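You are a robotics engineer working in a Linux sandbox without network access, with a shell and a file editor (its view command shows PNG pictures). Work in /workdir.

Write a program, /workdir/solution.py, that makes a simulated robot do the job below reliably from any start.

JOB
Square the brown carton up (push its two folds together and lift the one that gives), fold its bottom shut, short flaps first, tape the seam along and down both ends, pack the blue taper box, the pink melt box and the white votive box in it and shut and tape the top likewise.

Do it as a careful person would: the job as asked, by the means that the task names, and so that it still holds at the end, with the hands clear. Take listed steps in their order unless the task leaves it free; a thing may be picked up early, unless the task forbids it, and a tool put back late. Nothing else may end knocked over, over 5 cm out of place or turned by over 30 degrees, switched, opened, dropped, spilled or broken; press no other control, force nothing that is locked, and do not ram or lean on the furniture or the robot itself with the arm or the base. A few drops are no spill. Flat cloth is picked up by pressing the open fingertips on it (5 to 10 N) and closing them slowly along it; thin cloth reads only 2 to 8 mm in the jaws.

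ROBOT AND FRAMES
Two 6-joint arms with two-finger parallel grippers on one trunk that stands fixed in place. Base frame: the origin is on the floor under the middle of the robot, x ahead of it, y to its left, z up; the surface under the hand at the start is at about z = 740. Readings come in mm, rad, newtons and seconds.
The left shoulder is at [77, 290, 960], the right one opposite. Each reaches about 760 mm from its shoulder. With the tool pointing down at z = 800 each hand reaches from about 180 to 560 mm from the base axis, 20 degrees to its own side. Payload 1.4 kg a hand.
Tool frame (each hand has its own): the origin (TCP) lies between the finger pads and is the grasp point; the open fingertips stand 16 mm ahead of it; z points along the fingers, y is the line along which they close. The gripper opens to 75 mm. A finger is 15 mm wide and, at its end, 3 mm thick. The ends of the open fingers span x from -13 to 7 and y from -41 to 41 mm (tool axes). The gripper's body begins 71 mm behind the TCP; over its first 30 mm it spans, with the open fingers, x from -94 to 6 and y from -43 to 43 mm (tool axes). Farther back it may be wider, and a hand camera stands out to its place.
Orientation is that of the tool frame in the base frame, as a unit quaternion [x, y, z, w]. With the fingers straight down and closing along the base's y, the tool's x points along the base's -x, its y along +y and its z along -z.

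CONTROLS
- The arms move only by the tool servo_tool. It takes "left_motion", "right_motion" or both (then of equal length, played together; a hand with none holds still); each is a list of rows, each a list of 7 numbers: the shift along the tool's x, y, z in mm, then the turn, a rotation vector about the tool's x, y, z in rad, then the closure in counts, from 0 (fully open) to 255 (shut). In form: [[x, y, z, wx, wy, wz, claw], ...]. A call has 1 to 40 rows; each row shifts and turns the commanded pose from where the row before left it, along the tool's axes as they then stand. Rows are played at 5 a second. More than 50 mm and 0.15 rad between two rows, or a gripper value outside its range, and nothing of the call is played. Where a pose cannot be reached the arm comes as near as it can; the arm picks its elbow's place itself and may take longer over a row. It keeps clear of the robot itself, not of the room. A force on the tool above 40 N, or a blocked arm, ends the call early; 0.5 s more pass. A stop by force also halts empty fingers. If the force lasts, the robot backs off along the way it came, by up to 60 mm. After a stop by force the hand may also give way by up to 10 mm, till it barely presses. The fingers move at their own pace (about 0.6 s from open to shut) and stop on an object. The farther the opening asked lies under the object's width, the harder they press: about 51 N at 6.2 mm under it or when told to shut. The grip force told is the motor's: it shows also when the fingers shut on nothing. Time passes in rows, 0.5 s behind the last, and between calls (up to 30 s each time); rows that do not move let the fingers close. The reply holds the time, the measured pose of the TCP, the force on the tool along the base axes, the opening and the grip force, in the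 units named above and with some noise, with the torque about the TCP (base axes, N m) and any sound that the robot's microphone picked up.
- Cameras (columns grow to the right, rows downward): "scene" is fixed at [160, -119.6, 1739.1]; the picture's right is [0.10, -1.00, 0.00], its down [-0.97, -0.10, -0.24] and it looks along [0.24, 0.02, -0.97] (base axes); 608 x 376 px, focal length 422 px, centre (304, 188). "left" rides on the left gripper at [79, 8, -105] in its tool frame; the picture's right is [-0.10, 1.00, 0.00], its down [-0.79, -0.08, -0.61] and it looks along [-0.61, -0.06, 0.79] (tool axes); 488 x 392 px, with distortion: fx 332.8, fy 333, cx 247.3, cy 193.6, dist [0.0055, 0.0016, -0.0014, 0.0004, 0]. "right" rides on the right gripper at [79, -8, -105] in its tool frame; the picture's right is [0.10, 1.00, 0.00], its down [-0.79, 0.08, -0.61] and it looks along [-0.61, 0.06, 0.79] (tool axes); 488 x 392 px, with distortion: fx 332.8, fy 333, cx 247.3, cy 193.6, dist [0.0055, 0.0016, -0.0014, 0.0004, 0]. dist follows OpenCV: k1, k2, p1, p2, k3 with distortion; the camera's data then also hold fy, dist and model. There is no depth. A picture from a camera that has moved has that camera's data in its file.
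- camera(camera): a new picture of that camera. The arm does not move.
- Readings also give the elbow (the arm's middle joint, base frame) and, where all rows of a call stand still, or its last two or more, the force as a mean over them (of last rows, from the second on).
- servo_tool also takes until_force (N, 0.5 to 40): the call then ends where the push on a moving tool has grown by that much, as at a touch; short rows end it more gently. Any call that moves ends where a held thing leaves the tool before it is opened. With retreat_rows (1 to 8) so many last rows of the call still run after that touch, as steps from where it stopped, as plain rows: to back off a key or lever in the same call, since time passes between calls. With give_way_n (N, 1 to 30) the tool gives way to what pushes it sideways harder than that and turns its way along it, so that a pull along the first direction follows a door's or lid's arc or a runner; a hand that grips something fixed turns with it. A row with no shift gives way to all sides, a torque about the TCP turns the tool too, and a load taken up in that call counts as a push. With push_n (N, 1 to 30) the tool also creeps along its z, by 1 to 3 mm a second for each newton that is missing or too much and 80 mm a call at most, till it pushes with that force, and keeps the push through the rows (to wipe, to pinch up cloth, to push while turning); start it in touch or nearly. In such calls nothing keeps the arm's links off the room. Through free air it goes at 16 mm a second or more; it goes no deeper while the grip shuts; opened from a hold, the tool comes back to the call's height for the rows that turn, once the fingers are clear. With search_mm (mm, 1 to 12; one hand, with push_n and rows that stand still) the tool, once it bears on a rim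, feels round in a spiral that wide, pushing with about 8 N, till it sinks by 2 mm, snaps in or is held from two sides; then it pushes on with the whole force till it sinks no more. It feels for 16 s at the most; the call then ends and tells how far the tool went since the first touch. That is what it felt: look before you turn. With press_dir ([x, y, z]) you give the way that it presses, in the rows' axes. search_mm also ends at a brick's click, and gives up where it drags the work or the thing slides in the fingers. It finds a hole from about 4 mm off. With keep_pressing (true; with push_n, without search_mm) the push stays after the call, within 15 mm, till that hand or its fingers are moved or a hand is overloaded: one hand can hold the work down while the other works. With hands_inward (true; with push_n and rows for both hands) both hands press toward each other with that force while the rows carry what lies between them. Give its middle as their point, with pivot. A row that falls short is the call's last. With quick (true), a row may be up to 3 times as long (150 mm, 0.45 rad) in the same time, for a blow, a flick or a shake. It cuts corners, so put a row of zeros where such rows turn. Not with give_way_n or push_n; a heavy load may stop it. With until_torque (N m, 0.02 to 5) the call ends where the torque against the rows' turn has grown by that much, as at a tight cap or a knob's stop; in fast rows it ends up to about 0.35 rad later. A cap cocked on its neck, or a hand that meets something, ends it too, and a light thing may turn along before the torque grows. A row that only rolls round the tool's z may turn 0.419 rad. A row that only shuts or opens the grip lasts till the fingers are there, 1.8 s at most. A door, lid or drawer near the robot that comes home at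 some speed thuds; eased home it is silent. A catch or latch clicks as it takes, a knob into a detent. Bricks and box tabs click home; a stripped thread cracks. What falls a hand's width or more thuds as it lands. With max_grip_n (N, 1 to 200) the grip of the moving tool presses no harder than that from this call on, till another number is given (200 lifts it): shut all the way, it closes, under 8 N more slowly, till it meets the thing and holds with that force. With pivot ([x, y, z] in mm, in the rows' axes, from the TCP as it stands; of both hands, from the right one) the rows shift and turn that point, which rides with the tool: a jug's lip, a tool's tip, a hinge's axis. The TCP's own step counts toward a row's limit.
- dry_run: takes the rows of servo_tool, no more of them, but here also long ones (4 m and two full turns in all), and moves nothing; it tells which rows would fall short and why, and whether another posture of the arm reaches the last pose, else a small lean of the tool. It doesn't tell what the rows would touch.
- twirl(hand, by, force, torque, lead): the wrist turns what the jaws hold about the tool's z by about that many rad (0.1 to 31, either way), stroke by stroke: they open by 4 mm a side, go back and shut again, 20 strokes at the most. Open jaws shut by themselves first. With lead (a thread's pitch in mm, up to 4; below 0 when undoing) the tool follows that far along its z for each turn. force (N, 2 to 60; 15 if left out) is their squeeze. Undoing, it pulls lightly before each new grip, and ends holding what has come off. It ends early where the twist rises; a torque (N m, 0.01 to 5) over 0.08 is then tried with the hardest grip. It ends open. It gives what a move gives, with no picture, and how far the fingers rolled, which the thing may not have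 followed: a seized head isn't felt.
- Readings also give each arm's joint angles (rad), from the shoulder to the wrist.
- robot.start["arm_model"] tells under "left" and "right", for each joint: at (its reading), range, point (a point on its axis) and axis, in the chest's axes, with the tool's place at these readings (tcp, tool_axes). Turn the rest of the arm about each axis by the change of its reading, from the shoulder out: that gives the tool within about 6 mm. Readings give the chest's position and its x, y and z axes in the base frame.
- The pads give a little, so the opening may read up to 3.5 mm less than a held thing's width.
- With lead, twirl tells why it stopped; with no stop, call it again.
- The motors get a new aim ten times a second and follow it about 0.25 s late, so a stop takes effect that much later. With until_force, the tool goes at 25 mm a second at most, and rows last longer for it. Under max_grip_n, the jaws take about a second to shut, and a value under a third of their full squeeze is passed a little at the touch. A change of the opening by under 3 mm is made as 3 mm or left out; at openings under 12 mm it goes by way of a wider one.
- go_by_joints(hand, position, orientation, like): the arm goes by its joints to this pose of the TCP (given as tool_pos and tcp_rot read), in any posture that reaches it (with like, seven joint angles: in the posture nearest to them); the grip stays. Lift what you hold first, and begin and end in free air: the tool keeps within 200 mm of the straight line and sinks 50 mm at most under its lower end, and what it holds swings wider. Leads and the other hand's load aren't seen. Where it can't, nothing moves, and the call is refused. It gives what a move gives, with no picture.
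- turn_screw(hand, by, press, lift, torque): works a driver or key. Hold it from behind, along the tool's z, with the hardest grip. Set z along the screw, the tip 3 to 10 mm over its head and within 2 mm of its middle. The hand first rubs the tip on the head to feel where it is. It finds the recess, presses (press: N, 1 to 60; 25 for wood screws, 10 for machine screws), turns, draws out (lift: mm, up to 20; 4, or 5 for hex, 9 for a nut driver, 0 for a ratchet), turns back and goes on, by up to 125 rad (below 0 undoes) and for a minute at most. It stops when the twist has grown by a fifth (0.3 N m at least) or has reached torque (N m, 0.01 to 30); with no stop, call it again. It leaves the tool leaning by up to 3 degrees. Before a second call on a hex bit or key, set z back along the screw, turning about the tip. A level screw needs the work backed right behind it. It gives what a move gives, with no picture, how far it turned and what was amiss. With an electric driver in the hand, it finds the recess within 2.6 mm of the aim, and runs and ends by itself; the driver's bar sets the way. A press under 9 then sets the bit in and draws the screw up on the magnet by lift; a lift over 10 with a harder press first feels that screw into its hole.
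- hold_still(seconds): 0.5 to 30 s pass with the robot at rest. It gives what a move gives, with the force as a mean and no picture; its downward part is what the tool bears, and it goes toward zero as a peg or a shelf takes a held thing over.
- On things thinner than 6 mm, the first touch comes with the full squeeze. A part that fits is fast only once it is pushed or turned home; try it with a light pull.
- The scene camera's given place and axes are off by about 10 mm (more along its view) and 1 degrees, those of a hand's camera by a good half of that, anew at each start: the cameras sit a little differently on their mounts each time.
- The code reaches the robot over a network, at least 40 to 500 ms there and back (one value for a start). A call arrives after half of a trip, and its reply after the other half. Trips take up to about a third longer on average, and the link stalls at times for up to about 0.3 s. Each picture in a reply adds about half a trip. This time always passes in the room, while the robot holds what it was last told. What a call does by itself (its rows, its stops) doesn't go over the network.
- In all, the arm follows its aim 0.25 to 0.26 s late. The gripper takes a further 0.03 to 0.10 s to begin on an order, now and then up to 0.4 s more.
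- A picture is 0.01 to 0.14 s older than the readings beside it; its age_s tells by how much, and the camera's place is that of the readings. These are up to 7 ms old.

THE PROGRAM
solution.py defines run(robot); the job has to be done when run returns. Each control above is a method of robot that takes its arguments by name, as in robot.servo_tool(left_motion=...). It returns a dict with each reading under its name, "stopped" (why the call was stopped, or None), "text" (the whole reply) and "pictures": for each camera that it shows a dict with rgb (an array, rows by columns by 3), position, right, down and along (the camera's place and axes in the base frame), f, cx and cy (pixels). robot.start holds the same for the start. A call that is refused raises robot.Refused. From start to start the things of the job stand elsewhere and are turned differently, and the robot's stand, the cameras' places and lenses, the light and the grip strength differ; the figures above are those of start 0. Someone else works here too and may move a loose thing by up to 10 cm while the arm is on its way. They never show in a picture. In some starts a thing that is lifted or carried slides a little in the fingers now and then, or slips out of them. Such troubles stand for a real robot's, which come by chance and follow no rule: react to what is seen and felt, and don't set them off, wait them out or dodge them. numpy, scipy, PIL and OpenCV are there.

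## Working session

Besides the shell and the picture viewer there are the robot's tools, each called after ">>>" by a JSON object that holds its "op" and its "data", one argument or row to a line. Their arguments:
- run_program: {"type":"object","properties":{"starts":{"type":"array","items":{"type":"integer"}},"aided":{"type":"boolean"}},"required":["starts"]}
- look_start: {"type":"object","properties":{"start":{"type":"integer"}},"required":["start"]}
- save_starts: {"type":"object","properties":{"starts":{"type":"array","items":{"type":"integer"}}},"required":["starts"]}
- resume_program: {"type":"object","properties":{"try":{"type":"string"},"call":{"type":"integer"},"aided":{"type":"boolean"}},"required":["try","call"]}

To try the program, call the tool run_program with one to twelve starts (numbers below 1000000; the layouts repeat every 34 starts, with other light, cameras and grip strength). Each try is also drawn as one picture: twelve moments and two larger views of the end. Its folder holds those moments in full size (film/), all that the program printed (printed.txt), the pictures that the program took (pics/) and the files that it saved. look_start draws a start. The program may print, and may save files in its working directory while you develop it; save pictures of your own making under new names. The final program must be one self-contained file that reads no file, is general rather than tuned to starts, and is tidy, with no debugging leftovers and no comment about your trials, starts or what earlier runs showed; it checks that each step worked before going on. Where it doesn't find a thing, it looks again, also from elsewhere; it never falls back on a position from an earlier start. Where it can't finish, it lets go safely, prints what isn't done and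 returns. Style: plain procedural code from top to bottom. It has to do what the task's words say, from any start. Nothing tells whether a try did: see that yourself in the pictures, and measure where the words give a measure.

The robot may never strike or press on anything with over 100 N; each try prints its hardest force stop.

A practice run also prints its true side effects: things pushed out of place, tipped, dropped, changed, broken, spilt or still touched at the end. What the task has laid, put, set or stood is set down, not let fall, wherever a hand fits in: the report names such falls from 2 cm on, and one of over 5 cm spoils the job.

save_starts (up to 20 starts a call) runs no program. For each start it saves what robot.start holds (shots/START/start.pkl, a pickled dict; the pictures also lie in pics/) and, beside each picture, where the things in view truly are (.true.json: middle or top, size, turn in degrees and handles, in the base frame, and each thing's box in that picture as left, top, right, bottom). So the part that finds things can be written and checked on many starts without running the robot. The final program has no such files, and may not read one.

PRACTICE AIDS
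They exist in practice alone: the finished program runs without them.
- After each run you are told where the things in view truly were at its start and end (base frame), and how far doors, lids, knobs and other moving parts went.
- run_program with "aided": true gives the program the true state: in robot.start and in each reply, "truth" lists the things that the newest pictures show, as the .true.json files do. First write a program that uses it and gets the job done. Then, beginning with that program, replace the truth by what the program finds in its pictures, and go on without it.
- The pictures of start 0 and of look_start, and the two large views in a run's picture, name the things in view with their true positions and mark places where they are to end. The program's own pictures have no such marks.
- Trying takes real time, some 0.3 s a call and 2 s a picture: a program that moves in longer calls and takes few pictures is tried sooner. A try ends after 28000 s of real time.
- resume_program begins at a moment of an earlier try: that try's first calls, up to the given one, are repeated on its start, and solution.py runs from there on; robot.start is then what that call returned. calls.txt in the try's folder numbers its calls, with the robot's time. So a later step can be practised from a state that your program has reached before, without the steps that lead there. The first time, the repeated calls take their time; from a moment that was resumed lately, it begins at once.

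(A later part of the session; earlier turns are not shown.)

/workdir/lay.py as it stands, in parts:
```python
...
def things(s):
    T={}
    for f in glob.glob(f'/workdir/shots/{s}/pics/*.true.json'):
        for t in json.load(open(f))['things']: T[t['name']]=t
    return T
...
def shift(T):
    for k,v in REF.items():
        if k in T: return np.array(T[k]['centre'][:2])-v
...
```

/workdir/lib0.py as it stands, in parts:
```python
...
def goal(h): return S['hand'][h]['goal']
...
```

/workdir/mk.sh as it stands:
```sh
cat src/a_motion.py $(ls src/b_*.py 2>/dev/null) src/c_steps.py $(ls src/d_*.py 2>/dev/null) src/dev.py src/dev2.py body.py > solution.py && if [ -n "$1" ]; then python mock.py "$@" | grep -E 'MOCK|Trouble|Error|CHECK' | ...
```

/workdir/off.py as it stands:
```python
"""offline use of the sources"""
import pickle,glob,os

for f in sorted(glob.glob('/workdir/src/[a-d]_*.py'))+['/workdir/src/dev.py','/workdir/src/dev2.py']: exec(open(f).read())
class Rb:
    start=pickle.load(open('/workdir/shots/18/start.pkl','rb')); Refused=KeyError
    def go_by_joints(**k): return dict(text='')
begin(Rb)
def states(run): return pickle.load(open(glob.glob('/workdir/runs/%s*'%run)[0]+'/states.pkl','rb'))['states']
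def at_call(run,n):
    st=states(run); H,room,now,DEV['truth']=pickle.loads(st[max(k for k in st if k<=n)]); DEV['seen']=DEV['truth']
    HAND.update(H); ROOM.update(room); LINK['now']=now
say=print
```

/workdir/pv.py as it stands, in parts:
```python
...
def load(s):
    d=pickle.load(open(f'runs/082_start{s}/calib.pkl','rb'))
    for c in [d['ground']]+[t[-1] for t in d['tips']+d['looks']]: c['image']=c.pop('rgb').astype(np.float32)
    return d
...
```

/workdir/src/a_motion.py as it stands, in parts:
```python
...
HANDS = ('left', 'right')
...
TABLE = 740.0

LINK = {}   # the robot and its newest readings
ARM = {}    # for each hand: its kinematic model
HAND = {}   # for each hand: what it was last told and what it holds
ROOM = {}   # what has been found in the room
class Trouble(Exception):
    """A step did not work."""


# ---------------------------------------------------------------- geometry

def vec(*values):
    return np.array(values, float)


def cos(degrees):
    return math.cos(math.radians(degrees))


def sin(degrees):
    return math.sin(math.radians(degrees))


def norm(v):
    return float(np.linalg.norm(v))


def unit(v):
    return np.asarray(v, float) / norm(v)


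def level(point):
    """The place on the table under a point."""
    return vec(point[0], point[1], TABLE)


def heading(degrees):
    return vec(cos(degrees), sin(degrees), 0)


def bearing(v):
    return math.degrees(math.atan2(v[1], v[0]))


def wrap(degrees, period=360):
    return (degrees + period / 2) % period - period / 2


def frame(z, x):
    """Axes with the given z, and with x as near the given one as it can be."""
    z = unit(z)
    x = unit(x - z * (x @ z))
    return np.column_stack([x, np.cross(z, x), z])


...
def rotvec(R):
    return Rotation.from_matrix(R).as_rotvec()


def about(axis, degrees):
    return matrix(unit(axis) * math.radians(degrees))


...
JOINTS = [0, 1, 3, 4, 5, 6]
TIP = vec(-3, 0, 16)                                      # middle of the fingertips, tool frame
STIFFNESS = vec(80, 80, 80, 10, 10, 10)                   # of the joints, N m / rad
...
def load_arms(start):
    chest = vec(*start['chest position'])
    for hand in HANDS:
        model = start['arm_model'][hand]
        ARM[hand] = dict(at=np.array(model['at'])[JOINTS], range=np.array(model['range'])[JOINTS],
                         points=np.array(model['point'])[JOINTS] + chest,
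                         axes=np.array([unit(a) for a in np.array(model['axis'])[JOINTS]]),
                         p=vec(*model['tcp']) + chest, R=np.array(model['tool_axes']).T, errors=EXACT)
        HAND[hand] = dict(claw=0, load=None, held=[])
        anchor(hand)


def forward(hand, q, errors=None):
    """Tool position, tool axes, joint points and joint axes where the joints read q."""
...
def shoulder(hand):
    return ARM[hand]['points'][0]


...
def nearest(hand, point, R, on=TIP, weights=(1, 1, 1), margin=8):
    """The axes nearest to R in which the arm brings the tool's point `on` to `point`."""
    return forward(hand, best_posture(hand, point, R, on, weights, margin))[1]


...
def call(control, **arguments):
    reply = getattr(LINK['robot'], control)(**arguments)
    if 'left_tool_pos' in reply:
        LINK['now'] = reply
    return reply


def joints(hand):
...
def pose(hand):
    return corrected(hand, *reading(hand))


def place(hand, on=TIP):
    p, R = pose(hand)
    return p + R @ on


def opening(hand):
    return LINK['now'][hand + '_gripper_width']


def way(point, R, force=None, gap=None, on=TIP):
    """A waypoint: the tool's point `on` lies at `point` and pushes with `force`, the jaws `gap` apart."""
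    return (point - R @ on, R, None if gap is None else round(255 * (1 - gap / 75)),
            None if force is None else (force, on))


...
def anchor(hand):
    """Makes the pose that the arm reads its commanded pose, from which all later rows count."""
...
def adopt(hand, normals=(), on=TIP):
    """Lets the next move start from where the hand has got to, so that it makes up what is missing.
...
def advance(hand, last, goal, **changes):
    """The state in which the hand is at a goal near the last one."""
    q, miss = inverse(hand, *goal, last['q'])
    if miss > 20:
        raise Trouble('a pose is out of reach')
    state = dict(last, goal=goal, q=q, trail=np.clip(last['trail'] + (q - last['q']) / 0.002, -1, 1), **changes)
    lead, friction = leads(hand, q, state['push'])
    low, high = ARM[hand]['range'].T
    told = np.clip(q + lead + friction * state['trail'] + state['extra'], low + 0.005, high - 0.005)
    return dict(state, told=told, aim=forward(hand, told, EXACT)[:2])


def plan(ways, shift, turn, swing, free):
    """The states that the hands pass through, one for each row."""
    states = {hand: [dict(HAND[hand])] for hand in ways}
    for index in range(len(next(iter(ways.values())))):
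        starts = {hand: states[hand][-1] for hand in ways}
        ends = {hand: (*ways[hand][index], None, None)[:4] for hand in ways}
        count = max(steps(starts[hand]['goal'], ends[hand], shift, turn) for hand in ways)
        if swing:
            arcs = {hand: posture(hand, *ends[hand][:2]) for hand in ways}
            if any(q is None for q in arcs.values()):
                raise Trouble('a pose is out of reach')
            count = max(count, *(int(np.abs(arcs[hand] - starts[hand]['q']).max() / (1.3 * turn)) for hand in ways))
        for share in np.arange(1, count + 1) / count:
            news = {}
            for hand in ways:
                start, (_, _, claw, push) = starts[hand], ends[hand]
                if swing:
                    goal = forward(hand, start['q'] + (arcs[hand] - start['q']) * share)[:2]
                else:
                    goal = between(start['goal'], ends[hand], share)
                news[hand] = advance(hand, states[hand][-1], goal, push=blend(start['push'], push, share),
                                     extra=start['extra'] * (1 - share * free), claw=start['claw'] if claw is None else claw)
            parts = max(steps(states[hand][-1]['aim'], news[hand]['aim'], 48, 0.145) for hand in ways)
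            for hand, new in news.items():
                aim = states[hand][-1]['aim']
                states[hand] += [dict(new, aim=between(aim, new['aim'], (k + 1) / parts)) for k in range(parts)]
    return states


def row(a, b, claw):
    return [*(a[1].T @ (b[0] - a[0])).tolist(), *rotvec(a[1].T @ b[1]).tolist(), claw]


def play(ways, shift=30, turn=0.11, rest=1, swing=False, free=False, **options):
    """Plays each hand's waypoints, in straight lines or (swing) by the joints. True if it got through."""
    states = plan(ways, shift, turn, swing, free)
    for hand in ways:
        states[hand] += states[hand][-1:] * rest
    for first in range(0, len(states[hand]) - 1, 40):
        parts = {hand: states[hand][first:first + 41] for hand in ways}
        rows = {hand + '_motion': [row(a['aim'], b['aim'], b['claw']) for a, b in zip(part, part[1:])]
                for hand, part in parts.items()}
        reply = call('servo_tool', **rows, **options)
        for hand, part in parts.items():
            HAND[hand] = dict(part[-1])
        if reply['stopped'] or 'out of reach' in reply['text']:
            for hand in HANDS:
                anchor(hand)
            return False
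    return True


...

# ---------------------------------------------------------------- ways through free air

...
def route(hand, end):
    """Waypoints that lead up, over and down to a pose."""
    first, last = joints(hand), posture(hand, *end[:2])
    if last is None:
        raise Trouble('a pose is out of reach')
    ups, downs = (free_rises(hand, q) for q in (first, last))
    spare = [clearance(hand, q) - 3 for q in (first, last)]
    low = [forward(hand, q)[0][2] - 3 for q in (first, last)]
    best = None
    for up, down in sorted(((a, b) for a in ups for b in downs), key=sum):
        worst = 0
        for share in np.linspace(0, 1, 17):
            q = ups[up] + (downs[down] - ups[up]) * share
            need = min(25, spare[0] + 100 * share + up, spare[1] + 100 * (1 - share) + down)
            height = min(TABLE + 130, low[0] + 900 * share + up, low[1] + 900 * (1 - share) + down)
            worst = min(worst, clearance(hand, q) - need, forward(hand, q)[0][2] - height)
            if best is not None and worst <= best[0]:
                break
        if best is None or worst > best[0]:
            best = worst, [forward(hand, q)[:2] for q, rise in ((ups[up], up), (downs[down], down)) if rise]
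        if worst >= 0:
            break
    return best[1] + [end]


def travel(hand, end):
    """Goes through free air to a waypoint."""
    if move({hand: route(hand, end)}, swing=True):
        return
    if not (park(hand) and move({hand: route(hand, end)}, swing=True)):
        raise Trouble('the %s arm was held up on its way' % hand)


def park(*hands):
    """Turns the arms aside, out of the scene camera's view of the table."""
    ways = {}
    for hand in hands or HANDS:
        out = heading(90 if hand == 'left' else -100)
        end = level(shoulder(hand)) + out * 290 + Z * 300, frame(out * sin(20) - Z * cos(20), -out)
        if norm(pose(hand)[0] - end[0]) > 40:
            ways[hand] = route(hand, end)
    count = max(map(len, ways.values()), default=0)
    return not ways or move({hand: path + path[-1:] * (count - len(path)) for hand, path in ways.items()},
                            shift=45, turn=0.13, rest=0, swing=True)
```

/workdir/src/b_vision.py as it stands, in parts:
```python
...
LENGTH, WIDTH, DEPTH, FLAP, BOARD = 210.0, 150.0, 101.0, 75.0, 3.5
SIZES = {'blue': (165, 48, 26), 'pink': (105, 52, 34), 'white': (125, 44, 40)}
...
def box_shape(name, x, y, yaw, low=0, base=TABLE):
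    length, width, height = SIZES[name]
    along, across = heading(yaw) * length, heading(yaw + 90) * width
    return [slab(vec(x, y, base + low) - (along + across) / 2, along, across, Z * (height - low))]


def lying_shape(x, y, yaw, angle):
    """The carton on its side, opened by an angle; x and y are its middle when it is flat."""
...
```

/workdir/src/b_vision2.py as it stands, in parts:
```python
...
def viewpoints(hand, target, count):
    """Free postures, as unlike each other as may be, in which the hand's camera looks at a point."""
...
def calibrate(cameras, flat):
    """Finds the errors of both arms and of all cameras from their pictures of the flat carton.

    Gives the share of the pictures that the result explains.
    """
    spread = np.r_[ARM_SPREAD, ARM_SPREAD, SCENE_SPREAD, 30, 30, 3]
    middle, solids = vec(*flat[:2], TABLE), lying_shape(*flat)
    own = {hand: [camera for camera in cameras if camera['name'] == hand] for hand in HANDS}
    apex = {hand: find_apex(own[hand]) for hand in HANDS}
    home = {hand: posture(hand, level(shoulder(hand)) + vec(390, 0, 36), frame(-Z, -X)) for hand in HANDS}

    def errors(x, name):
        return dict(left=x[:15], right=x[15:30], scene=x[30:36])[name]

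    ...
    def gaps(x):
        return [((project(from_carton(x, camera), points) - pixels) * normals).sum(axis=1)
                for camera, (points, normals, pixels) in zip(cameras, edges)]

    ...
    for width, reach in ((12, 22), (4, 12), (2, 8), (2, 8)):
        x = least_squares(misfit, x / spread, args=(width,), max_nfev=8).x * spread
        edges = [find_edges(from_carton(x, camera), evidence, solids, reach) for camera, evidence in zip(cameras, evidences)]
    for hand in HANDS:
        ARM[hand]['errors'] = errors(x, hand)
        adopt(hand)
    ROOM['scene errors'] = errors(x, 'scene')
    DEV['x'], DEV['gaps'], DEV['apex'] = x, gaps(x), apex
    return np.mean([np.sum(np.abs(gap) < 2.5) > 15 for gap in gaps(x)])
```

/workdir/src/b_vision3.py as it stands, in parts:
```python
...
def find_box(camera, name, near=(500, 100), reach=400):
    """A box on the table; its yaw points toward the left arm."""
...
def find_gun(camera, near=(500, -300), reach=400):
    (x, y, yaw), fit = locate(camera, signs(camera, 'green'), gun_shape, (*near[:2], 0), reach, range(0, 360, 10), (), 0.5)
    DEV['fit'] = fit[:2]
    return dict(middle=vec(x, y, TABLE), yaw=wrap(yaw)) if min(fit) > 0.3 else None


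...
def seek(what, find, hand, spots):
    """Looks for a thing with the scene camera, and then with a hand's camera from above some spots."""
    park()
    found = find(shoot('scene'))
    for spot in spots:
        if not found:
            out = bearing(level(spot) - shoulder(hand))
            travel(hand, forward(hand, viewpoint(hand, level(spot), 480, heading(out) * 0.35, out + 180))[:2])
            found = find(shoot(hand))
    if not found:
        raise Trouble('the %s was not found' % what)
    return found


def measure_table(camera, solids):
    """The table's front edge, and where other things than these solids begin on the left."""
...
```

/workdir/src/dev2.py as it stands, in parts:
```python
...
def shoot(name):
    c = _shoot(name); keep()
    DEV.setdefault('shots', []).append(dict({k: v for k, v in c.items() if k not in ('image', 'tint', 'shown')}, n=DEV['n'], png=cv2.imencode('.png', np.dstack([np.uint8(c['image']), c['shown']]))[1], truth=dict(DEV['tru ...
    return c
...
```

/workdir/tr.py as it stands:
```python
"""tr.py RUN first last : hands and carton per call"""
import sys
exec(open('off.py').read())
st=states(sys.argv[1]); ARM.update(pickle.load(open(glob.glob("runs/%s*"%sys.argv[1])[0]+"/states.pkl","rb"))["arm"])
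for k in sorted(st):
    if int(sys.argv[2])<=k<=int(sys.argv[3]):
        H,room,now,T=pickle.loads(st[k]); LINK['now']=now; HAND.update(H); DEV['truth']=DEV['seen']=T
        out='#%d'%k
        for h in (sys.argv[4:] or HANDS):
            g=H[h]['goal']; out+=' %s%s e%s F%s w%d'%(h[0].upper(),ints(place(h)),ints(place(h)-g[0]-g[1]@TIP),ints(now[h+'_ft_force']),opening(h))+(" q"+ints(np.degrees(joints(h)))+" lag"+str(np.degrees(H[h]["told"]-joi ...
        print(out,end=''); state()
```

View /workdir/view/m.png

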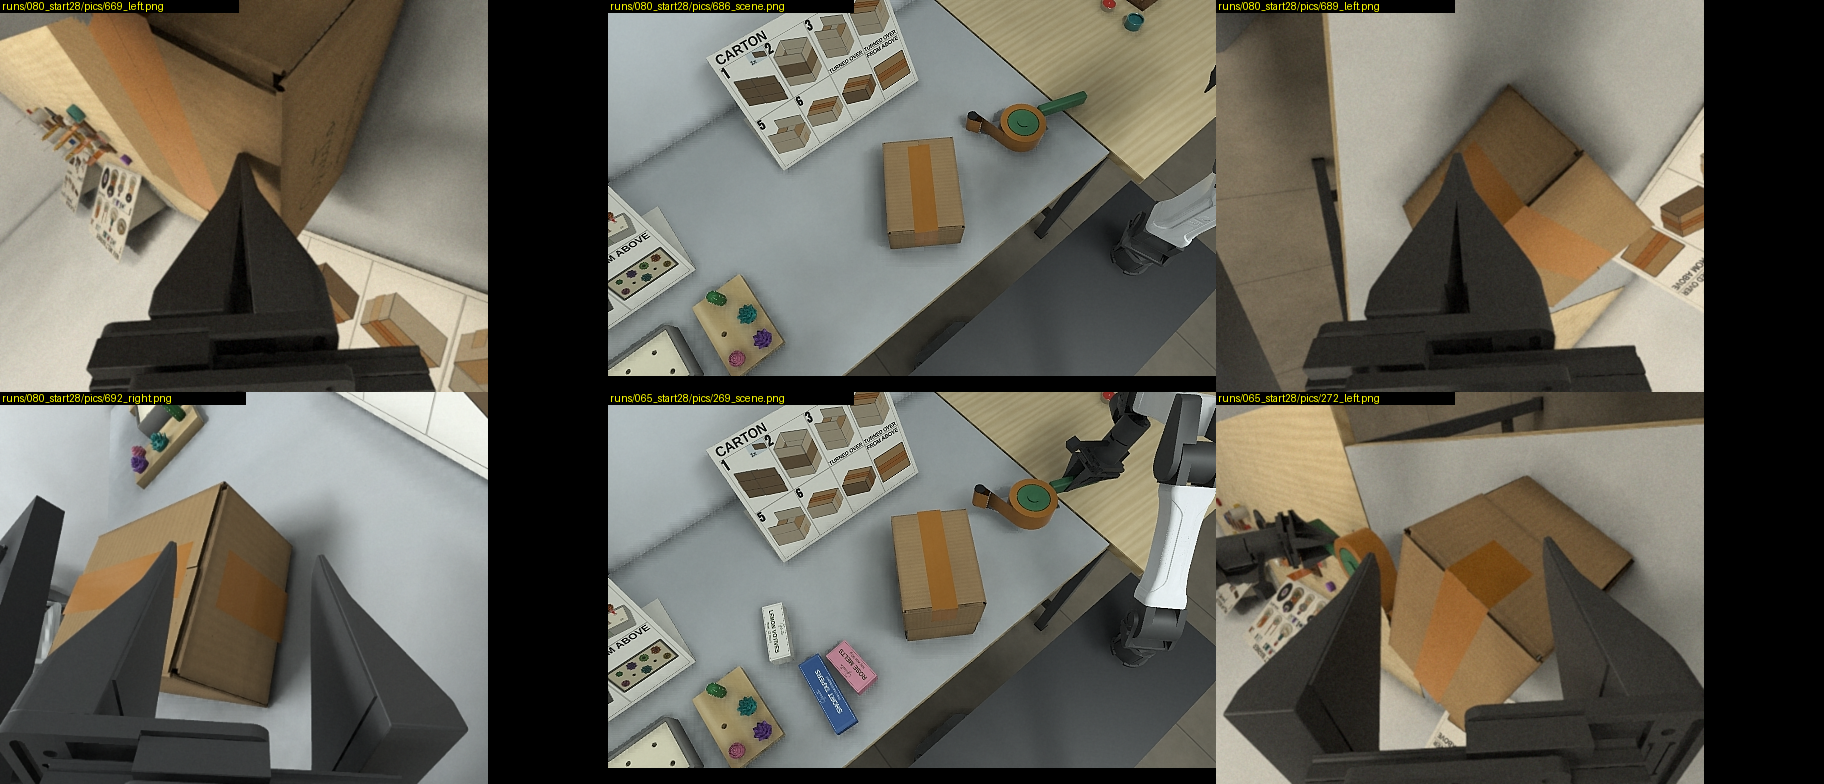

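```bash
cd /workdir; cp -r src old/src_1040; python - <<'EOF'
import lay,numpy as np
names={}
for s in range(34):
    T=lay.things(s); d=lay.shift(T)
    for k,t in T.items():
        if 'brown' not in k and ' box' not in k and 'centre' in t and d is not None: names.setdefault(k,[]).append([*(np.array(t['centre'][:2])-d),*t.get('foot_top_z',[0,0])])
for k,v in names.items(): print(k,len(v),np.min(v,0),np.max(v,0)[:2])
EOF
python tr.py 080_start28 554 620 right 2>&1 | cut -c1-150 | head -3; grep -E "#5[6-9]|#6" runs/080_start28/printed.txt | cut -c1-150 | head -50
```

```text
purple wax rosette 32 [348. 286. 747. 786.] [348. 286.]
teal wax rosette 27 [408. 286. 747. 786.] [408. 286.]
pink wax bloom 32 [348. 344. 747. 786.] [348. 344.]
concrete candle trough 18 [428. 540. 740. 786.] [428. 540.]
plant board 21 [408. 315. 740. 760.] [408. 315.]
tall wax cactus 10 [468. 315. 747. 818.] [468. 315.]
yellow wax bloom 10 [348. 736. 747. 786.] [348. 736.]
wooden tube wick 4 [408. 736. 745. 797.] [408. 736.]
green tape gun 1 [ 412. -493.  740.  798.] [ 412. -493.]
Traceback (most recent call last):
  File "/workdir/tr.py", line 10, in <module>
    g=H[h]['goal']; out+=' %s%s e%s F%s w%d'%(h[0].upper(),ints(place(h)),ints(place(h)-g[0]-g[1]@TIP),ints(now[h+'_ft_force']),opening(h))+(" q"+ints
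```

```bash
cd /workdir; python - <<'EOF'
import pickle
st=pickle.load(open('runs/080_start28/states.pkl','rb'))['states']
for k in (566,567,569):
    H,room,now,T=pickle.loads(st[k]); print([ (a,b) for a,b in now.items() if not a.startswith(('left','right','chest','truth'))])
EOF
```

```text
[('stopped', None), ('text', "time_s: 1132.7\nleft_tool_pos: [377.5, -54.6, 861.2]\nleft_tcp_rot: [0.288, 0.913, -0.083, 0.277]\nleft_ft_force: [-3.3, 3.5, 24.7]\nleft_moment: [-0.09, 0.14, 0.0]\nleft_gripper_width: 40.6\nleft_finger_force: 1.4\nleft_joint angles: [0.874, 0.525, 0.0, 1.703, 0.346, 1.723, 0.218]\nleft_elbow: [157.9, 183.1, 1189.1]\nright_tool_pos: [538.8, -179.7, 988.6]\nright_tcp_rot: [-0.397, 0.715, 0.235, 0.524]\nright_ft_force: [9.0, -4.0, -4.2]\nright_moment: [-0.5, -0.6, 0.17]\nright_gripper_width: 21.8\nright_finger_force: 49.7\nright_joint angles: [0.023, 0.276, 0.0, 1.902, -0.079, 0.735, -0.494]\nright_elbow: [152.1, -298.1, 1214.0]\nright joints allow a turn about the tool's z of: [2.443, -1.571]\nchest position: [-0.2, 0.2, 959.9]\nchest axes: [[1.0, 0.0, 0.0003], [0.0, 1.0, -0.0001], [-0.0003, 0.0001, 1.0]]\nheard: rip"), ('time_s', 1132.7), ('heard', 'rip')]
[('stopped', None), ('text', "time_s: 1134.2\nleft_tool_pos: [377.5, -54.6, 861.2]\nleft_tcp_rot: [0.288, 0.913, -0.083, 0.277]\nleft_ft_force: [-4.3, 3.3, 25.0]\nleft_moment: [-0.09, 0.11, -0.02]\nleft_gripper_width: 40.6\nleft_finger_force: 1.6\nleft_joint angles: [0.874, 0.524, 0.0, 1.703, 0.346, 1.723, 0.218]\nleft_elbow: [157.9, 183.1, 1189.1]\nright_tool_pos: [539.5, -178.8, 1009.6]\nright_tcp_rot: [-0.4, 0.712, 0.24, 0.525]\nright_ft_force: [3.4, -1.6, -8.5]\nright_moment: [-0.56, -0.85, 0.0]\nright_gripper_width: 21.8\nright_finger_force: 49.7\nright_joint angles: [0.021, 0.255, 0.0, 1.845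, -0.003, 0.724, -0.494]\nright_elbow: [147.0, -297.9, 1215.1]\nright joints allow a turn about the tool's z of: [2.443, -1.571]\nchest position: [-0.2, 0.2, 959.9]\nchest axes: [[1.0, 0.0, 0.0002], [0.0, 1.0, -0.0001], [-0.0002, 0.0001, 1.0]]\nheard: rip, snap, rip"), ('time_s', 1134.2), ('heard', 'rip, snap, rip')]
[('stopped', None), ('text', "time_s: 1137.3\nleft_tool_pos: [377.6, -54.7, 861.3]\nleft_tcp_rot: [0.288, 0.913, -0.083, 0.277]\nleft_ft_force: [-3.0, 3.2, 23.4]\nleft_moment: [-0.07, 0.18, -0.07]\nleft_gripper_width: 40.6\nleft_finger_force: 1.5\nleft_joint angles: [0.874, 0.524, 0.0, 1.703, 0.346, 1.723, 0.218]\nleft_elbow: [157.9, 183.1, 1189.1]\nright_tool_pos: [541.4, -184.6, 1032.2]\nright_tcp_rot: [-0.399, 0.722, 0.227, 0.518]\nright_ft_force: [0.0, -0.2, -7.7]\nright_moment: [0.13, 0.05, 0.04]\nright_gripper_width: 21.8\nright_finger_force: 50.4\nright_joint angles: [0.017, 0.239, 0.0, 1.751, 0.138, 0.752, -0.517]\nright_elbow: [142.1, -298.9, 1216.9]\nright joints allow a turn about the tool's z of: [2.618, -1.396]\nchest position: [-0.3, 0.2, 959.9]\nchest axes: [[1.0, 0.0, 0.0003], [0.0, 1.0, -0.0001], [-0.0003, 0.0001, 1.0]]"), ('time_s', 1137.3)]
```

```bash
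cd /workdir; python - <<'EOF'
s=open('src/a_motion.py').read()
def rep(a,b):
    global s
    assert s.count(a)==1,(s.count(a),a); s=s.replace(a,b)
rep("""    if 'left_tool_pos' in reply:
        LINK['now'] = reply
    return reply
""","""    if 'left_tool_pos' in reply:
        LINK['now'] = reply
    LINK['heard'] += str(reply.get('heard', ''))
    return reply
""")
rep("LINK = {}   # the robot and its newest readings","LINK = {}   # the robot, its newest readings and what it has heard")
a=s.index("def play(ways"); b=s.index("# ---------------------------------------------------------------- ways through free air")
s=s[:a]+'''def servo(**arguments):
    reply = call('servo_tool', **arguments)
    if reply['stopped'] or 'out of reach' in reply['text']:
        for hand in HANDS:
            anchor(hand)
        raise Trouble(reply['stopped'] or 'a move fell short')


def play(ways, shift=30, turn=0.11, rest=1, swing=False, free=False, **options):
    """Plays each hand's waypoints, in straight lines or (swing) by the joints, and rests for some rows."""
    states = plan(ways, shift, turn, swing, free)
    for hand in ways:
        states[hand] += states[hand][-1:] * rest
    for first in range(0, len(states[hand]) - 1, 40):
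        rows = {}
        for hand in ways:
            part = states[hand][first:first + 41]
            rows[hand + '_motion'] = [row(a['aim'], b['aim'], b['claw']) for a, b in zip(part, part[1:])]
            HAND[hand] = dict(part[-1])
        servo(**rows, **options)


def press_on(ways, **options):
    """Like play, but from where the hands are: what holds them up meets more force with every call."""
    for hand in ways:
        adopt(hand)
    play(ways, **options)


def move(ways, **options):
    """Like play, but through free air: it drops the force that was built up before."""
    press_on(ways, free=True, **options)


def grip(hand, gap, force=200):
    """Works the jaws in place and gives their opening."""
    HAND[hand]['claw'] = claw(gap)
    servo(**{hand + '_motion': [[0] * 6 + [claw(gap)]] * 3}, max_grip_n=force)
    return opening(hand)


def let_go(hand, gap):
    HAND[hand].update(load=None, held=[])
    grip(hand, gap)


def lift_off(hand, rise):
    """Raises the hand straight up."""
    point, R = place(hand), pose(hand)[1]
    move({hand: [way(point + Z * up, nearest(hand, point + Z * up, R)) for up in (rise / 3, rise * 2 / 3, rise)]})


'''+s[b:]
rep('''def way(point, R, force=None, gap=None, on=TIP):''','''def claw(gap):
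    return round(255 * (1 - gap / 75))


def way(point, R, force=None, gap=None, on=TIP):''')
rep('''    return (point - R @ on, R, None if gap is None else round(255 * (1 - gap / 75)),
            None if force is None else (force, on))''','''    return point - R @ on, R, None if gap is None else claw(gap), None if force is None else (force, on)''')
rep("start, (_, _, claw, push) = starts[hand], ends[hand]","start, (_, _, jaws, push) = starts[hand], ends[hand]")
rep("claw=start['claw'] if claw is None else claw)","claw=start['claw'] if jaws is None else jaws)")
rep('''def row(a, b, claw):
    return [*(a[1].T @ (b[0] - a[0])).tolist(), *rotvec(a[1].T @ b[1]).tolist(), claw]''','''def row(a, b, jaws):
    return [*(a[1].T @ (b[0] - a[0])).tolist(), *rotvec(a[1].T @ b[1]).tolist(), jaws]''')
rep('''    if move({hand: route(hand, end)}, swing=True):
        return
    if not (park(hand) and move({hand: route(hand, end)}, swing=True)):
        raise Trouble('the %s arm was held up on its way' % hand)
''','''    path = route(hand, end)
    try:
        move({hand: path}, swing=True)
    except Trouble:
        check(HAND[hand]['load'] is None, 'the %s hand was held up with its load' % hand)
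        park(hand)
        move({hand: route(hand, end)}, swing=True)
''')
rep('''    return not ways or move({hand: path + path[-1:] * (count - len(path)) for hand, path in ways.items()},
                            shift=45, turn=0.13, rest=0, swing=True)''','''    if ways:
        move({hand: path + path[-1:] * (count - len(path)) for hand, path in ways.items()}, shift=45, turn=0.13, rest=0, swing=True)''')
rep('''    """A step did not work."""
''','''    """A step did not work."""


def check(good, complaint):
    if not good:
        raise Trouble(complaint)
''')
rep('''    if miss > 20:
        raise Trouble('a pose is out of reach')
''','''    check(miss < 20, 'a pose is out of reach')
''')
rep('''            if any(q is None for q in arcs.values()):
                raise Trouble('a pose is out of reach')
''','''            check(all(q is not None for q in arcs.values()), 'a pose is out of reach')
''')
rep('''    if last is None:
        raise Trouble('a pose is out of reach')
''','''    check(last is not None, 'a pose is out of reach')
''')
open('src/a_motion.py','w').write(s)

s=open('src/b_vision3.py').read()
rep('''    if not found:
        raise Trouble('the %s was not found' % what)
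''','''    check(found, 'the %s was not found' % what)
''')
open('src/b_vision3.py','w').write(s)
s=open('src/b_vision2.py').read()
rep('''    """Finds the errors of both arms and of all cameras from their pictures of the flat carton.

    Gives the share of the pictures that the result explains.
    """''','''    """Finds the errors of both arms and of all cameras from their pictures of the flat carton."""''')
rep('''    for hand in HANDS:
        ARM[hand]['errors'] = errors(x, hand)''','''    check(np.mean([np.sum(np.abs(gap) < 2.5) > 15 for gap in gaps(x)]) > 0.6, 'the pictures of the carton disagree')
    for hand in HANDS:
        ARM[hand]['errors'] = errors(x, hand)''')
rep('''    return np.mean([np.sum(np.abs(gap) < 2.5) > 15 for gap in gaps(x)])
''','')
open('src/b_vision2.py','w').write(s)
EOF
cat > src/c_steps.py <<'EOF'


# ---------------------------------------------------------------- the flat carton

def drag_flat(flat, middle, yaw):
    """Slides the flat carton with a fingertip of each hand pressing on it."""
    def spot(hand, share):
        turned = flat['yaw'] + wrap(yaw - flat['yaw']) * share
        return flat['middle'] + (middle - flat['middle']) * share + about(Z, turned) @ spots[hand]

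    def touch(hand, share, height, force=None, offset=0):
        point = spot(hand, share) + Z * height + offset
        out = heading(bearing(point - shoulder(hand)))
        return way(point, nearest(hand, point, frame(-Z, -out)), force, 0)

    across = about(Z, -(flat['yaw'] + wrap(yaw - flat['yaw']) / 2)) @ Y
    across = across * min(125 / max(abs(across[0]), 1e-3), 100 / max(abs(across[1]), 1e-3))
    spots = dict(left=across, right=-across)
    for hand in HANDS:
        travel(hand, touch(hand, 0, 50))
    move({hand: [touch(hand, 0, 14)] for hand in HANDS})
    play({hand: [touch(hand, 0, 9, -Z * 3), touch(hand, 0, 9, -Z * 8)] for hand in HANDS}, shift=5)
    lag = {hand: level(place(hand)) - level(spot(hand, 0)) for hand in HANDS}
    for shares in ((0.25, 0.5), (0.75, 1), (1,), (1,)):
        missing = {hand: level(spot(hand, shares[-1]) + lag[hand]) - level(place(hand)) for hand in HANDS}
        if shares == (1,) and max(map(norm, missing.values())) < 8:
            break
        for hand in HANDS:
            adopt(hand, [Z])
        play({hand: [touch(hand, share, 9, unit(missing[hand]) * 2.5 - Z * 8, lag[hand]) for share in shares]
              for hand in HANDS}, shift=12)
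    for hand in HANDS:
        adopt(hand, [Z])
    tips = {hand: place(hand) + Z * 45 for hand in HANDS}
    play({hand: [way(tips[hand], nearest(hand, tips[hand], pose(hand)[1]))] for hand in HANDS}, shift=15)


def pin_lower_layer(flat):
    """Stands the left fingertip on the lower flap, where it outreaches the upper one or that has risen from it."""
    right, ahead = heading(flat['yaw']), heading(flat['yaw'] + 90)
    tilt = 38 if flat['open'] > 17 else 30
    pin = frame(right * sin(14) - Z * cos(tilt) + ahead * sin(tilt), ahead * 0.42 - right)
    edge = flat['middle'] - right * 60 - ahead * (DEPTH / 2 + FLAP)
    if flat['open'] > 17:
        seat = edge + ahead * 13 + Z * BOARD
        travel('left', way(edge - ahead * 25 + Z * 50, pin, gap=0))
        move(dict(left=[way(edge + ahead * 6 + Z * 20, pin)]))
        play(dict(left=[way(seat, pin, -Z * force) for force in (2, 7, 14)]), shift=6)
        return seat, pin

    spot, foot = flat['middle'] - right * 50 + ahead * 45, edge - ahead * 20
    down = nearest('right', spot + Z * 45, frame(-Z - right * 0.45, right))
    travel('right', way(spot + Z * 75, down, gap=0))
    travel('left', way(foot + Z * 50, pin, gap=0))
    move(dict(left=[way(foot + Z * 14, pin)], right=[way(spot + Z * 18, down)]))
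    play(dict(left=[way(foot, pin, -Z * force) for force in (0, 4, 10)],
              right=[way(spot + Z * 9, down, -Z * force) for force in (3, 10, 19)]), shift=5)
    edge[2] = place('left')[2]
    move(dict(left=[way(edge - ahead * 18 + Z * 7, pin), way(edge - ahead * 13 + Z * 7, pin)]), shift=6)
    press_on(dict(left=[way(edge - ahead * 7 + Z * 7, pin)]), shift=3)
    play(dict(left=[way(edge + ahead * 11 + Z * 5.5, pin)]), shift=2.5)
    seat = edge + ahead * ((place('left') - edge) @ ahead + 7) + Z * 4
    play(dict(left=[way(seat, pin, ahead * push - Z * force) for push, force in ((2, 3), (3, 7), (2.5, 13))]), shift=3)
    check(1 < place('left')[2] - edge[2] < 6, 'the fingertip missed the lower flap')
    lift_off('right', 40)
    return seat, pin


def square_up(flat):
    """Holds the lower layer down with a fingertip, pushes the far fold toward the other and lifts it."""
    right, ahead = heading(flat['yaw']), heading(flat['yaw'] + 90)
    crease = flat['middle'] + right * 35

    def fold(angle, force=0.0, out=0, up=0):
        radius = np.interp(angle, [0, 15, 45], [148, 148, 132]) + out
        lean = np.interp(angle, [0, 15, 60], [25, 25, 50])
        point = crease + right * radius * cos(angle) + Z * (radius * sin(angle) + up)
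        R = frame(-right * sin(lean) - Z * cos(lean), -ahead) @ about(Z, np.interp(angle, [75, 120], [0, -35]))
        return way(point - ahead * np.interp(angle, [15, 90], [55, 62]), R, -right * force, 0)

    def hold(angle):
        return way(seat, pin, ahead * 1.5 + right * min(angle / 15, 3) - Z * min(14 + angle / 6, 19))

    seat, pin = pin_lower_layer(flat)
    foot, reached = place('left'), flat['open'] - 4 if flat['open'] > 17 else 0
    travel('right', fold(reached, out=22, up=45))
    move(dict(right=[fold(reached, out=22, up=0 if reached else 12)]))
    if not reached:
        play(dict(right=[fold(0, out=20, up=-2)]), shift=8)
        play(dict(right=[fold(0, 2, out=-4), fold(0, 4, out=-4)]), shift=6)
        crease = crease + right * ((place('right') - crease) @ right - 148)
        adopt('right', [right, Z])
        play(dict(right=[fold(*step) for step in ((0, 4.5), (4, 4.5), (8, 4.5), (16, 4))]), shift=6)
    for stage in ((25, 35), (45, 55), (65, 75), (85, 95), (105, 115, 125), (135, 143, 150)):
        angles = [angle for angle in stage if angle > reached]
        if angles and place('left')[2] > foot[2] - 3.5 and norm(place('left') - foot) < 25:
            play(dict(right=[fold(angle, np.interp(angle, [25, 45], [3, 1.5])) for angle in angles],
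                      left=[hold(angle) for angle in angles]), shift=7, rest=0)
            reached = angles[-1]
    play(dict(right=[fold(angle) for angle in np.arange(reached, reached / 3 - 1, -10)]), shift=15)
    p, R = pose('right')
    move(dict(right=[(p + right * out + Z * up, R) for out, up in ((20, 10), (40, 30), (60, 60))]), rest=0)
    p, R = pose('left')
    move(dict(left=[(p + Z * 12, R), (p + Z * 28 - ahead * 22, R), (p + Z * 90 - ahead * 28 - right * 60, R)]), rest=0)


def stand_up(flat, middle, yaw):
    """Takes the squared carton by the edge of its upper flap and stands it with that flap on top."""
    def hold(crease, azimuth, pitch, back=0, gap=None):
        down, side = heading(azimuth) * cos(pitch) - Z * sin(pitch), heading(azimuth - 90)
        fingers = down * cos(30) - side * sin(30)
        return way(crease - down * 42 + side * 15 - fingers * back, frame(fingers, side), gap=gap, on=TCP)

    first, last, tall = flat['yaw'] + 90, yaw + 90, DEPTH + FLAP
    start = (flat['middle'] + heading(flat['yaw']) * WIDTH * (cos(flat['open']) - 0.5) - heading(first) * DEPTH / 2
             + Z * (5 + WIDTH * sin(flat['open'])))
    end = middle + Z * tall + heading(last) * (WIDTH / 2 + 2)
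    travel('right', hold(start + Z * 10, first, 26, 105, 75))
    move(dict(right=[hold(start - Z * 20, first, 26, 70)]))
    move(dict(right=[hold(start - Z * 16, first, 26, 40), hold(start - Z * 8, first, 26)]))
    play(dict(right=[hold(start - Z * 4, first, 26, gap=37), hold(start, first, 26, gap=0)]), rest=4, max_grip_n=200)
    if opening('right') < 1:
        move(dict(right=[hold(start, first, 26, 105, 50)]))
        raise Trouble('the flap was missed')
    stations = (0.05, 40, 225), (0.2, 60, 248), (0.4, 85, tall + 49), (0.6, 96, tall + 24), (1, 96, tall + 14)
    play(dict(right=[hold(level(start + (end - start) * share) + Z * height, first + wrap(last - first) * share, pitch)
                     for share, pitch, height in stations]), shift=20)
    play(dict(right=[hold(end, last, 92)]), shift=8)
    grip('right', 45)
    lift_off('right', 75)


# ---------------------------------------------------------------- the standing carton

RAMP = vec(-25, 0, -3)   # on the sloping back of the shut fingers


def sides(carton):
    """Directions toward the standing carton's near end and toward its near side."""
    return heading(carton['yaw']), heading(carton['yaw'] + 90)


def top_of(carton):
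    return vec(*carton['middle'][:2], carton['rim'])


def hinge(carton, name):
    """Middle of an upper flap's crease and the way in which the flap folds."""
    along, across = sides(carton)
    sign = 1 if name.startswith('near') else -1
    if name.endswith('end'):
        return top_of(carton) + along * sign * LENGTH / 2 - Z * BOARD, -sign * heading(carton['yaw'] + carton['shear'])
    return top_of(carton) + heading(carton['yaw'] + 90 + carton['shear']) * sign * WIDTH / 2, -sign * across


def carry(carton, middle, yaw):
    """Slides the open carton to another place, holding it by its near long flap."""
    def hold(share, up=0, gap=None):
        turned = carton['yaw'] + wrap(yaw - carton['yaw']) * share
        point = top_of(carton) + (middle - carton['middle']) * share + heading(turned + 90) * (WIDTH / 2 + 2) + Z * (48 + up)
        return way(point, nearest('right', point, frame(-Z, camera * heading(turned)), TCP), gap=gap, on=TCP)

    camera = np.sign(heading(carton['yaw'] + wrap(yaw - carton['yaw']) / 2) @ (shoulder('right') - middle))
    travel('right', hold(0, 65, 56))
    move(dict(right=[hold(0)]))
    check(grip('right', 0) > 1, 'the flap was missed')
    move(dict(right=[hold(share, 2) for share in (0.25, 0.5, 0.75, 1)]), shift=15)
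    press_on(dict(right=[hold(1, 2)]))
    grip('right', 40)
    lift_off('right', 75)


def nip(point, yaw, tilt, roll, gap, out=0, force=0, lift=0):
    """Waypoints for both hands with their fingertips on the carton's long walls, on either side of a point."""
    along, ways = heading(yaw), {}
    for hand, outward in (('left', np.cross(along, Z)), ('right', np.cross(Z, along))):
        tip = point + outward * (WIDTH / 2 + BOARD + 3 + out)
        R = frame(-outward * cos(tilt) - Z * sin(tilt), Z * sin(roll) + along * cos(roll))
        ways[hand] = [way(tip, nearest(hand, tip, R, margin=5 + tilt / 6), Z * lift - outward * force, gap)]
    return ways


def align(carton, middle, yaw):
    """Slides and turns the closed carton between the open fingers of both hands."""
    start, end = carton['middle'] + Z * 115, middle + Z * 115
    for hand in HANDS:
        travel(hand, nip(start + Z * 25, carton['yaw'], 30, 90, 60, 40)[hand][0])
    move(nip(start, carton['yaw'], 30, 90, 60, 12))
    for turned, shifted in ((0, 0), (0.33, 0), (0.67, 0), (1, 0.2), (1, 1)):
        play(nip(start + (end - start) * shifted, carton['yaw'] + (yaw - carton['yaw']) * turned, 30, 90, 60, 0, 5), shift=10, rest=0)
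    play(nip(end, yaw, 30, 90, 60), shift=5)
    move(nip(end + Z * 10, yaw, 30, 90, 60, 40))


def turn_over(carton):
    """Nips the carton under its middle of mass, lifts it, lets it swing over and sets it down."""
    yaw = carton['yaw']
    point = carton['middle'] + heading(yaw) * 2
    move(nip(point + Z * 125, yaw, 14, 0, 0, 35))
    move(nip(point + Z * 80, yaw, 9, 0, 0, 10))
    for force in (2, 11):
        play(nip(point + Z * 80, yaw, 9, 0, 0, 0, force), shift=5)
    for up, tilt, roll in ((130, 9, 0), (175, 9, 0), (175, 9, 45), (175, 9, 90), (140, 9, 95), (112, 11, 95), (98, 15, 95), (80, 17, 95)):
        play(nip(point + Z * up, yaw, tilt, roll, 0, 0, 11, 0.7 * (up > 120)), shift=8, turn=0.08)
    play(nip(point + Z * 95, yaw, 17, 95, 0), shift=5)
    move(nip(point + Z * 125, yaw, 25, 90, 0, 45), shift=15)


def fold_flap(hand, carton, name):
    """Presses a standing flap over by its edge with the sloping back of the fingers, then flat with their tips."""
    crease, inward = hinge(carton, name)
    short = name.endswith('end')
    if not short:
        crease = crease + sides(carton)[0] * 25

    def at(point, tilt, force=None, on=RAMP):
        return way(point, nearest(hand, point, frame(-Z * cos(tilt) - inward * sin(tilt), -inward), on), force, 0, on)

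    def edge(angle):
        return crease + inward * (76 * sin(angle) - 2 * cos(angle)) + Z * (76 * cos(angle) + 2 * sin(angle))

    tilt = 37 if short else 33
    travel(hand, at(edge(0) - inward * 8 + Z * 34, tilt))
    move({hand: [at(edge(0) - inward * 8 + Z * 10, tilt)]})
    for angle, push, press in ((0, 1, 4), (14, 2, 8), (28, 2, 8), (42, 2, 8), (56, 1, 8), (70, 0, 9)):
        press_on({hand: [at(edge(angle), tilt, inward * push - Z * press)]}, shift=8)
    tip = vec(*place(hand)[:2], crease[2])
    for up, lean, press in ((8, 5, 10), (0, 11, 11), (-10, 17, 10), (-16, 22, 8))[:4 if short else 2]:
        adopt(hand, [Z])
        play({hand: [at(tip + Z * up, tilt - lean, -Z * press, TIP)]}, shift=8)
    reached = place(hand)[2] - tip[2]
    move({hand: [at(tip + Z * 15 - inward * 5, 20, -Z * 2, TIP), at(tip + Z * 45 - inward * 12, 20, None, TIP),
                 at(tip + Z * 105 - inward * 15, 15, None, TIP)]}, shift=10, rest=0)
    check(reached < 22, 'the flap at the %s did not give' % name)


def crease_flap(carton, name):
    """Squeezes a half-folded short flap toward the inside of its wall, so that it stays down."""
    crease, inward = hinge(carton, name)
    across = unit(np.cross(Z, inward))
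    across = across * np.sign(across @ sides(carton)[1])

    def at(outer, gap, up, press=0):
        point = crease + inward * (gap / 2 - outer) + across * 42 + Z * up
        return way(point, nearest('right', point, frame(across * 0.08 - Z, across)), -Z * press, gap)

    travel('right', at(15, 58, 95))
    move(dict(right=[at(15, 58, 50)]))
    for outer, gap, up, press in ((15, 58, 28, 2), (15, 58, 8, 6), (14, 57, -12, 7), (9, 50, -30, 6), (6, 44, -44, 4)):
        adopt('right', [Z])
        play(dict(right=[at(outer, gap, up, press)]), shift=8)
        check(place('right')[2] < crease[2] + up + 22, 'the fingers did not get astride the wall')
    for gap in (34, 24):
        adopt('right', [Z])
        play(dict(right=[at(5, gap, -46, 3)]), rest=3, max_grip_n=25)
    squeezed = opening('right')
    move(dict(right=[at(6, 36, -44, 2), at(8, 44, -30, 1), at(10, 50, -10), at(12, 52, 30), at(12, 52, 100)]), shift=10, rest=0)
    check(squeezed < 32, 'the flap at the %s did not give' % name)


def shove_contents(carton):
    """Spreads the fingers between the far end and the upper boxes, which moves these under the near flap."""
    crease, inward = hinge(carton, 'far end')
    across = sides(carton)[1]

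    def at(inside, height, lean, gap=0, push=0):
        point = level(crease + inward * inside + across * 34) + Z * height
        R = frame(across * 0.08 - Z * cos(lean) - inward * sin(lean), across)
        return way(point, nearest('right', point, R), inward * push, gap)

    travel('right', at(45, 200, 15))
    move(dict(right=[at(30, 140, 25), at(12, 95, 28)]))
    move(dict(right=[at(7, 70, 28), at(7, 52, 28)]))
    check(place('right')[2] < TABLE + 63, 'the fingers did not get behind the boxes')
    for step in ((16, 54, 24, 20, 1), (26, 58, 22, 45, 1), (40, 62, 20, 75, 1)):
        press_on(dict(right=[at(*step)]), shift=6, rest=2)
    move(dict(right=[at(50, 75, 10, 20), at(55, 130, 5, 0), at(55, 200, 5)]), shift=15)


def hold_shut(carton):
    """Presses both long flaps flat with the left fingers astride the seam, and keeps them so."""
    along = sides(carton)[0]
    point = top_of(carton) + along * 55
    R = frame(-along * sin(35) - Z * cos(35), along)
    travel('left', way(point + Z * 100, R, gap=75))
    move(dict(left=[way(point + Z * 60, R)]))
    for height, gap, force in ((42, 70, 4), (30, 58, 10), (18, 46, 12), (8, 40, 13), (4, 40, 15)):
        press_on(dict(left=[way(point + Z * height, R, -Z * force, gap)]), shift=8, rest=2)
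    check(abs(place('left')[2] - point[2] - 4) < 14, 'the long flaps did not close')


# ---------------------------------------------------------------- the boxes

WEIGHTS = dict(blue=1.5, pink=1.2, white=1.5)


def on_box(box, grasp, up=0.0, gap=None):
    """The left fingers astride a box; the grasp gives their place along it, their height and their tilt."""
    ahead, height, pitch = grasp
    along = heading(box['yaw'])
    point = box['middle'] + along * ahead + Z * (height + up)
    R = frame(along * sin(pitch) - Z * cos(pitch), along)
    return way(point, nearest('left', point, R, weights=(3, 1, 3), margin=5), gap=gap)


def within_reach(box):
    return on_box(box, (0, 10, 0), 30)[1][2, 2] < -cos(7)


def hook_box(box):
    """Draws a box nearer with the fingertips behind its far side."""
    length, width, height = SIZES[box['name']]
    base = level(shoulder('left'))
    out = unit(box['middle'] - base)
    along, across = (v * np.sign(v @ out) for v in (heading(box['yaw']), heading(box['yaw'] + 90)))
    home = unit(vec(ROOM['front'] + 100, ROOM['left'] - 170, TABLE) - box['middle'])
    if along @ home < -cos(25) and norm(box['middle'] + along * length / 2 - base) < 665:
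        spot, pull = box['middle'] + along * (length / 2 + 20), -along
    else:
        spots = [box['middle'] - along * back + across * (width / 2 + 20) for back in np.linspace(0, length / 2 - 16, 5)]
        spot = min(spots, key=lambda spot: max(norm(spot - base), 705))
        pull = unit(home - across)

    def at(pulled, up):
        point = spot + pull * pulled + Z * up
        return way(point, nearest('left', point, frame(-Z, np.cross(out, Z)), weights=(0.25, 0.25, 0.5), margin=14), gap=0)

    far = np.clip(norm(box['middle'] - base) - 465, 80, 130)
    travel('left', at(10, height + 45))
    move(dict(left=[at(0, height + 12), at(0, height - 14), at(far / 2, height - 15), at(far, height - 16),
                    at(far - 8, height + 10), at(far - 5, height + 60)]), shift=12)


def take_box(name, ahead=0, pitch=0, depth=20):
    """Picks a box up from the table and gives the grasp; it looks again and draws the box nearer as it has to."""
    length, width, height = SIZES[name]
    grasp = ahead, max(height - depth, 9), pitch
    for _ in range(12):
        box, seen = ROOM[name], None
        if within_reach(box):
            travel('left', on_box(box, (60, height + 80, 0), gap=75))
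            seen = find_box(shoot('left'), name, box['middle'], 110)
        else:
            hook_box(box)
        ROOM[name] = seen or seek_box(name)
        if not seen or norm(seen['middle'] - box['middle']) > 25:
            continue
        travel('left', on_box(seen, grasp, 45, min(75, width + 22)))
        move(dict(left=[on_box(seen, grasp)]), shift=15)
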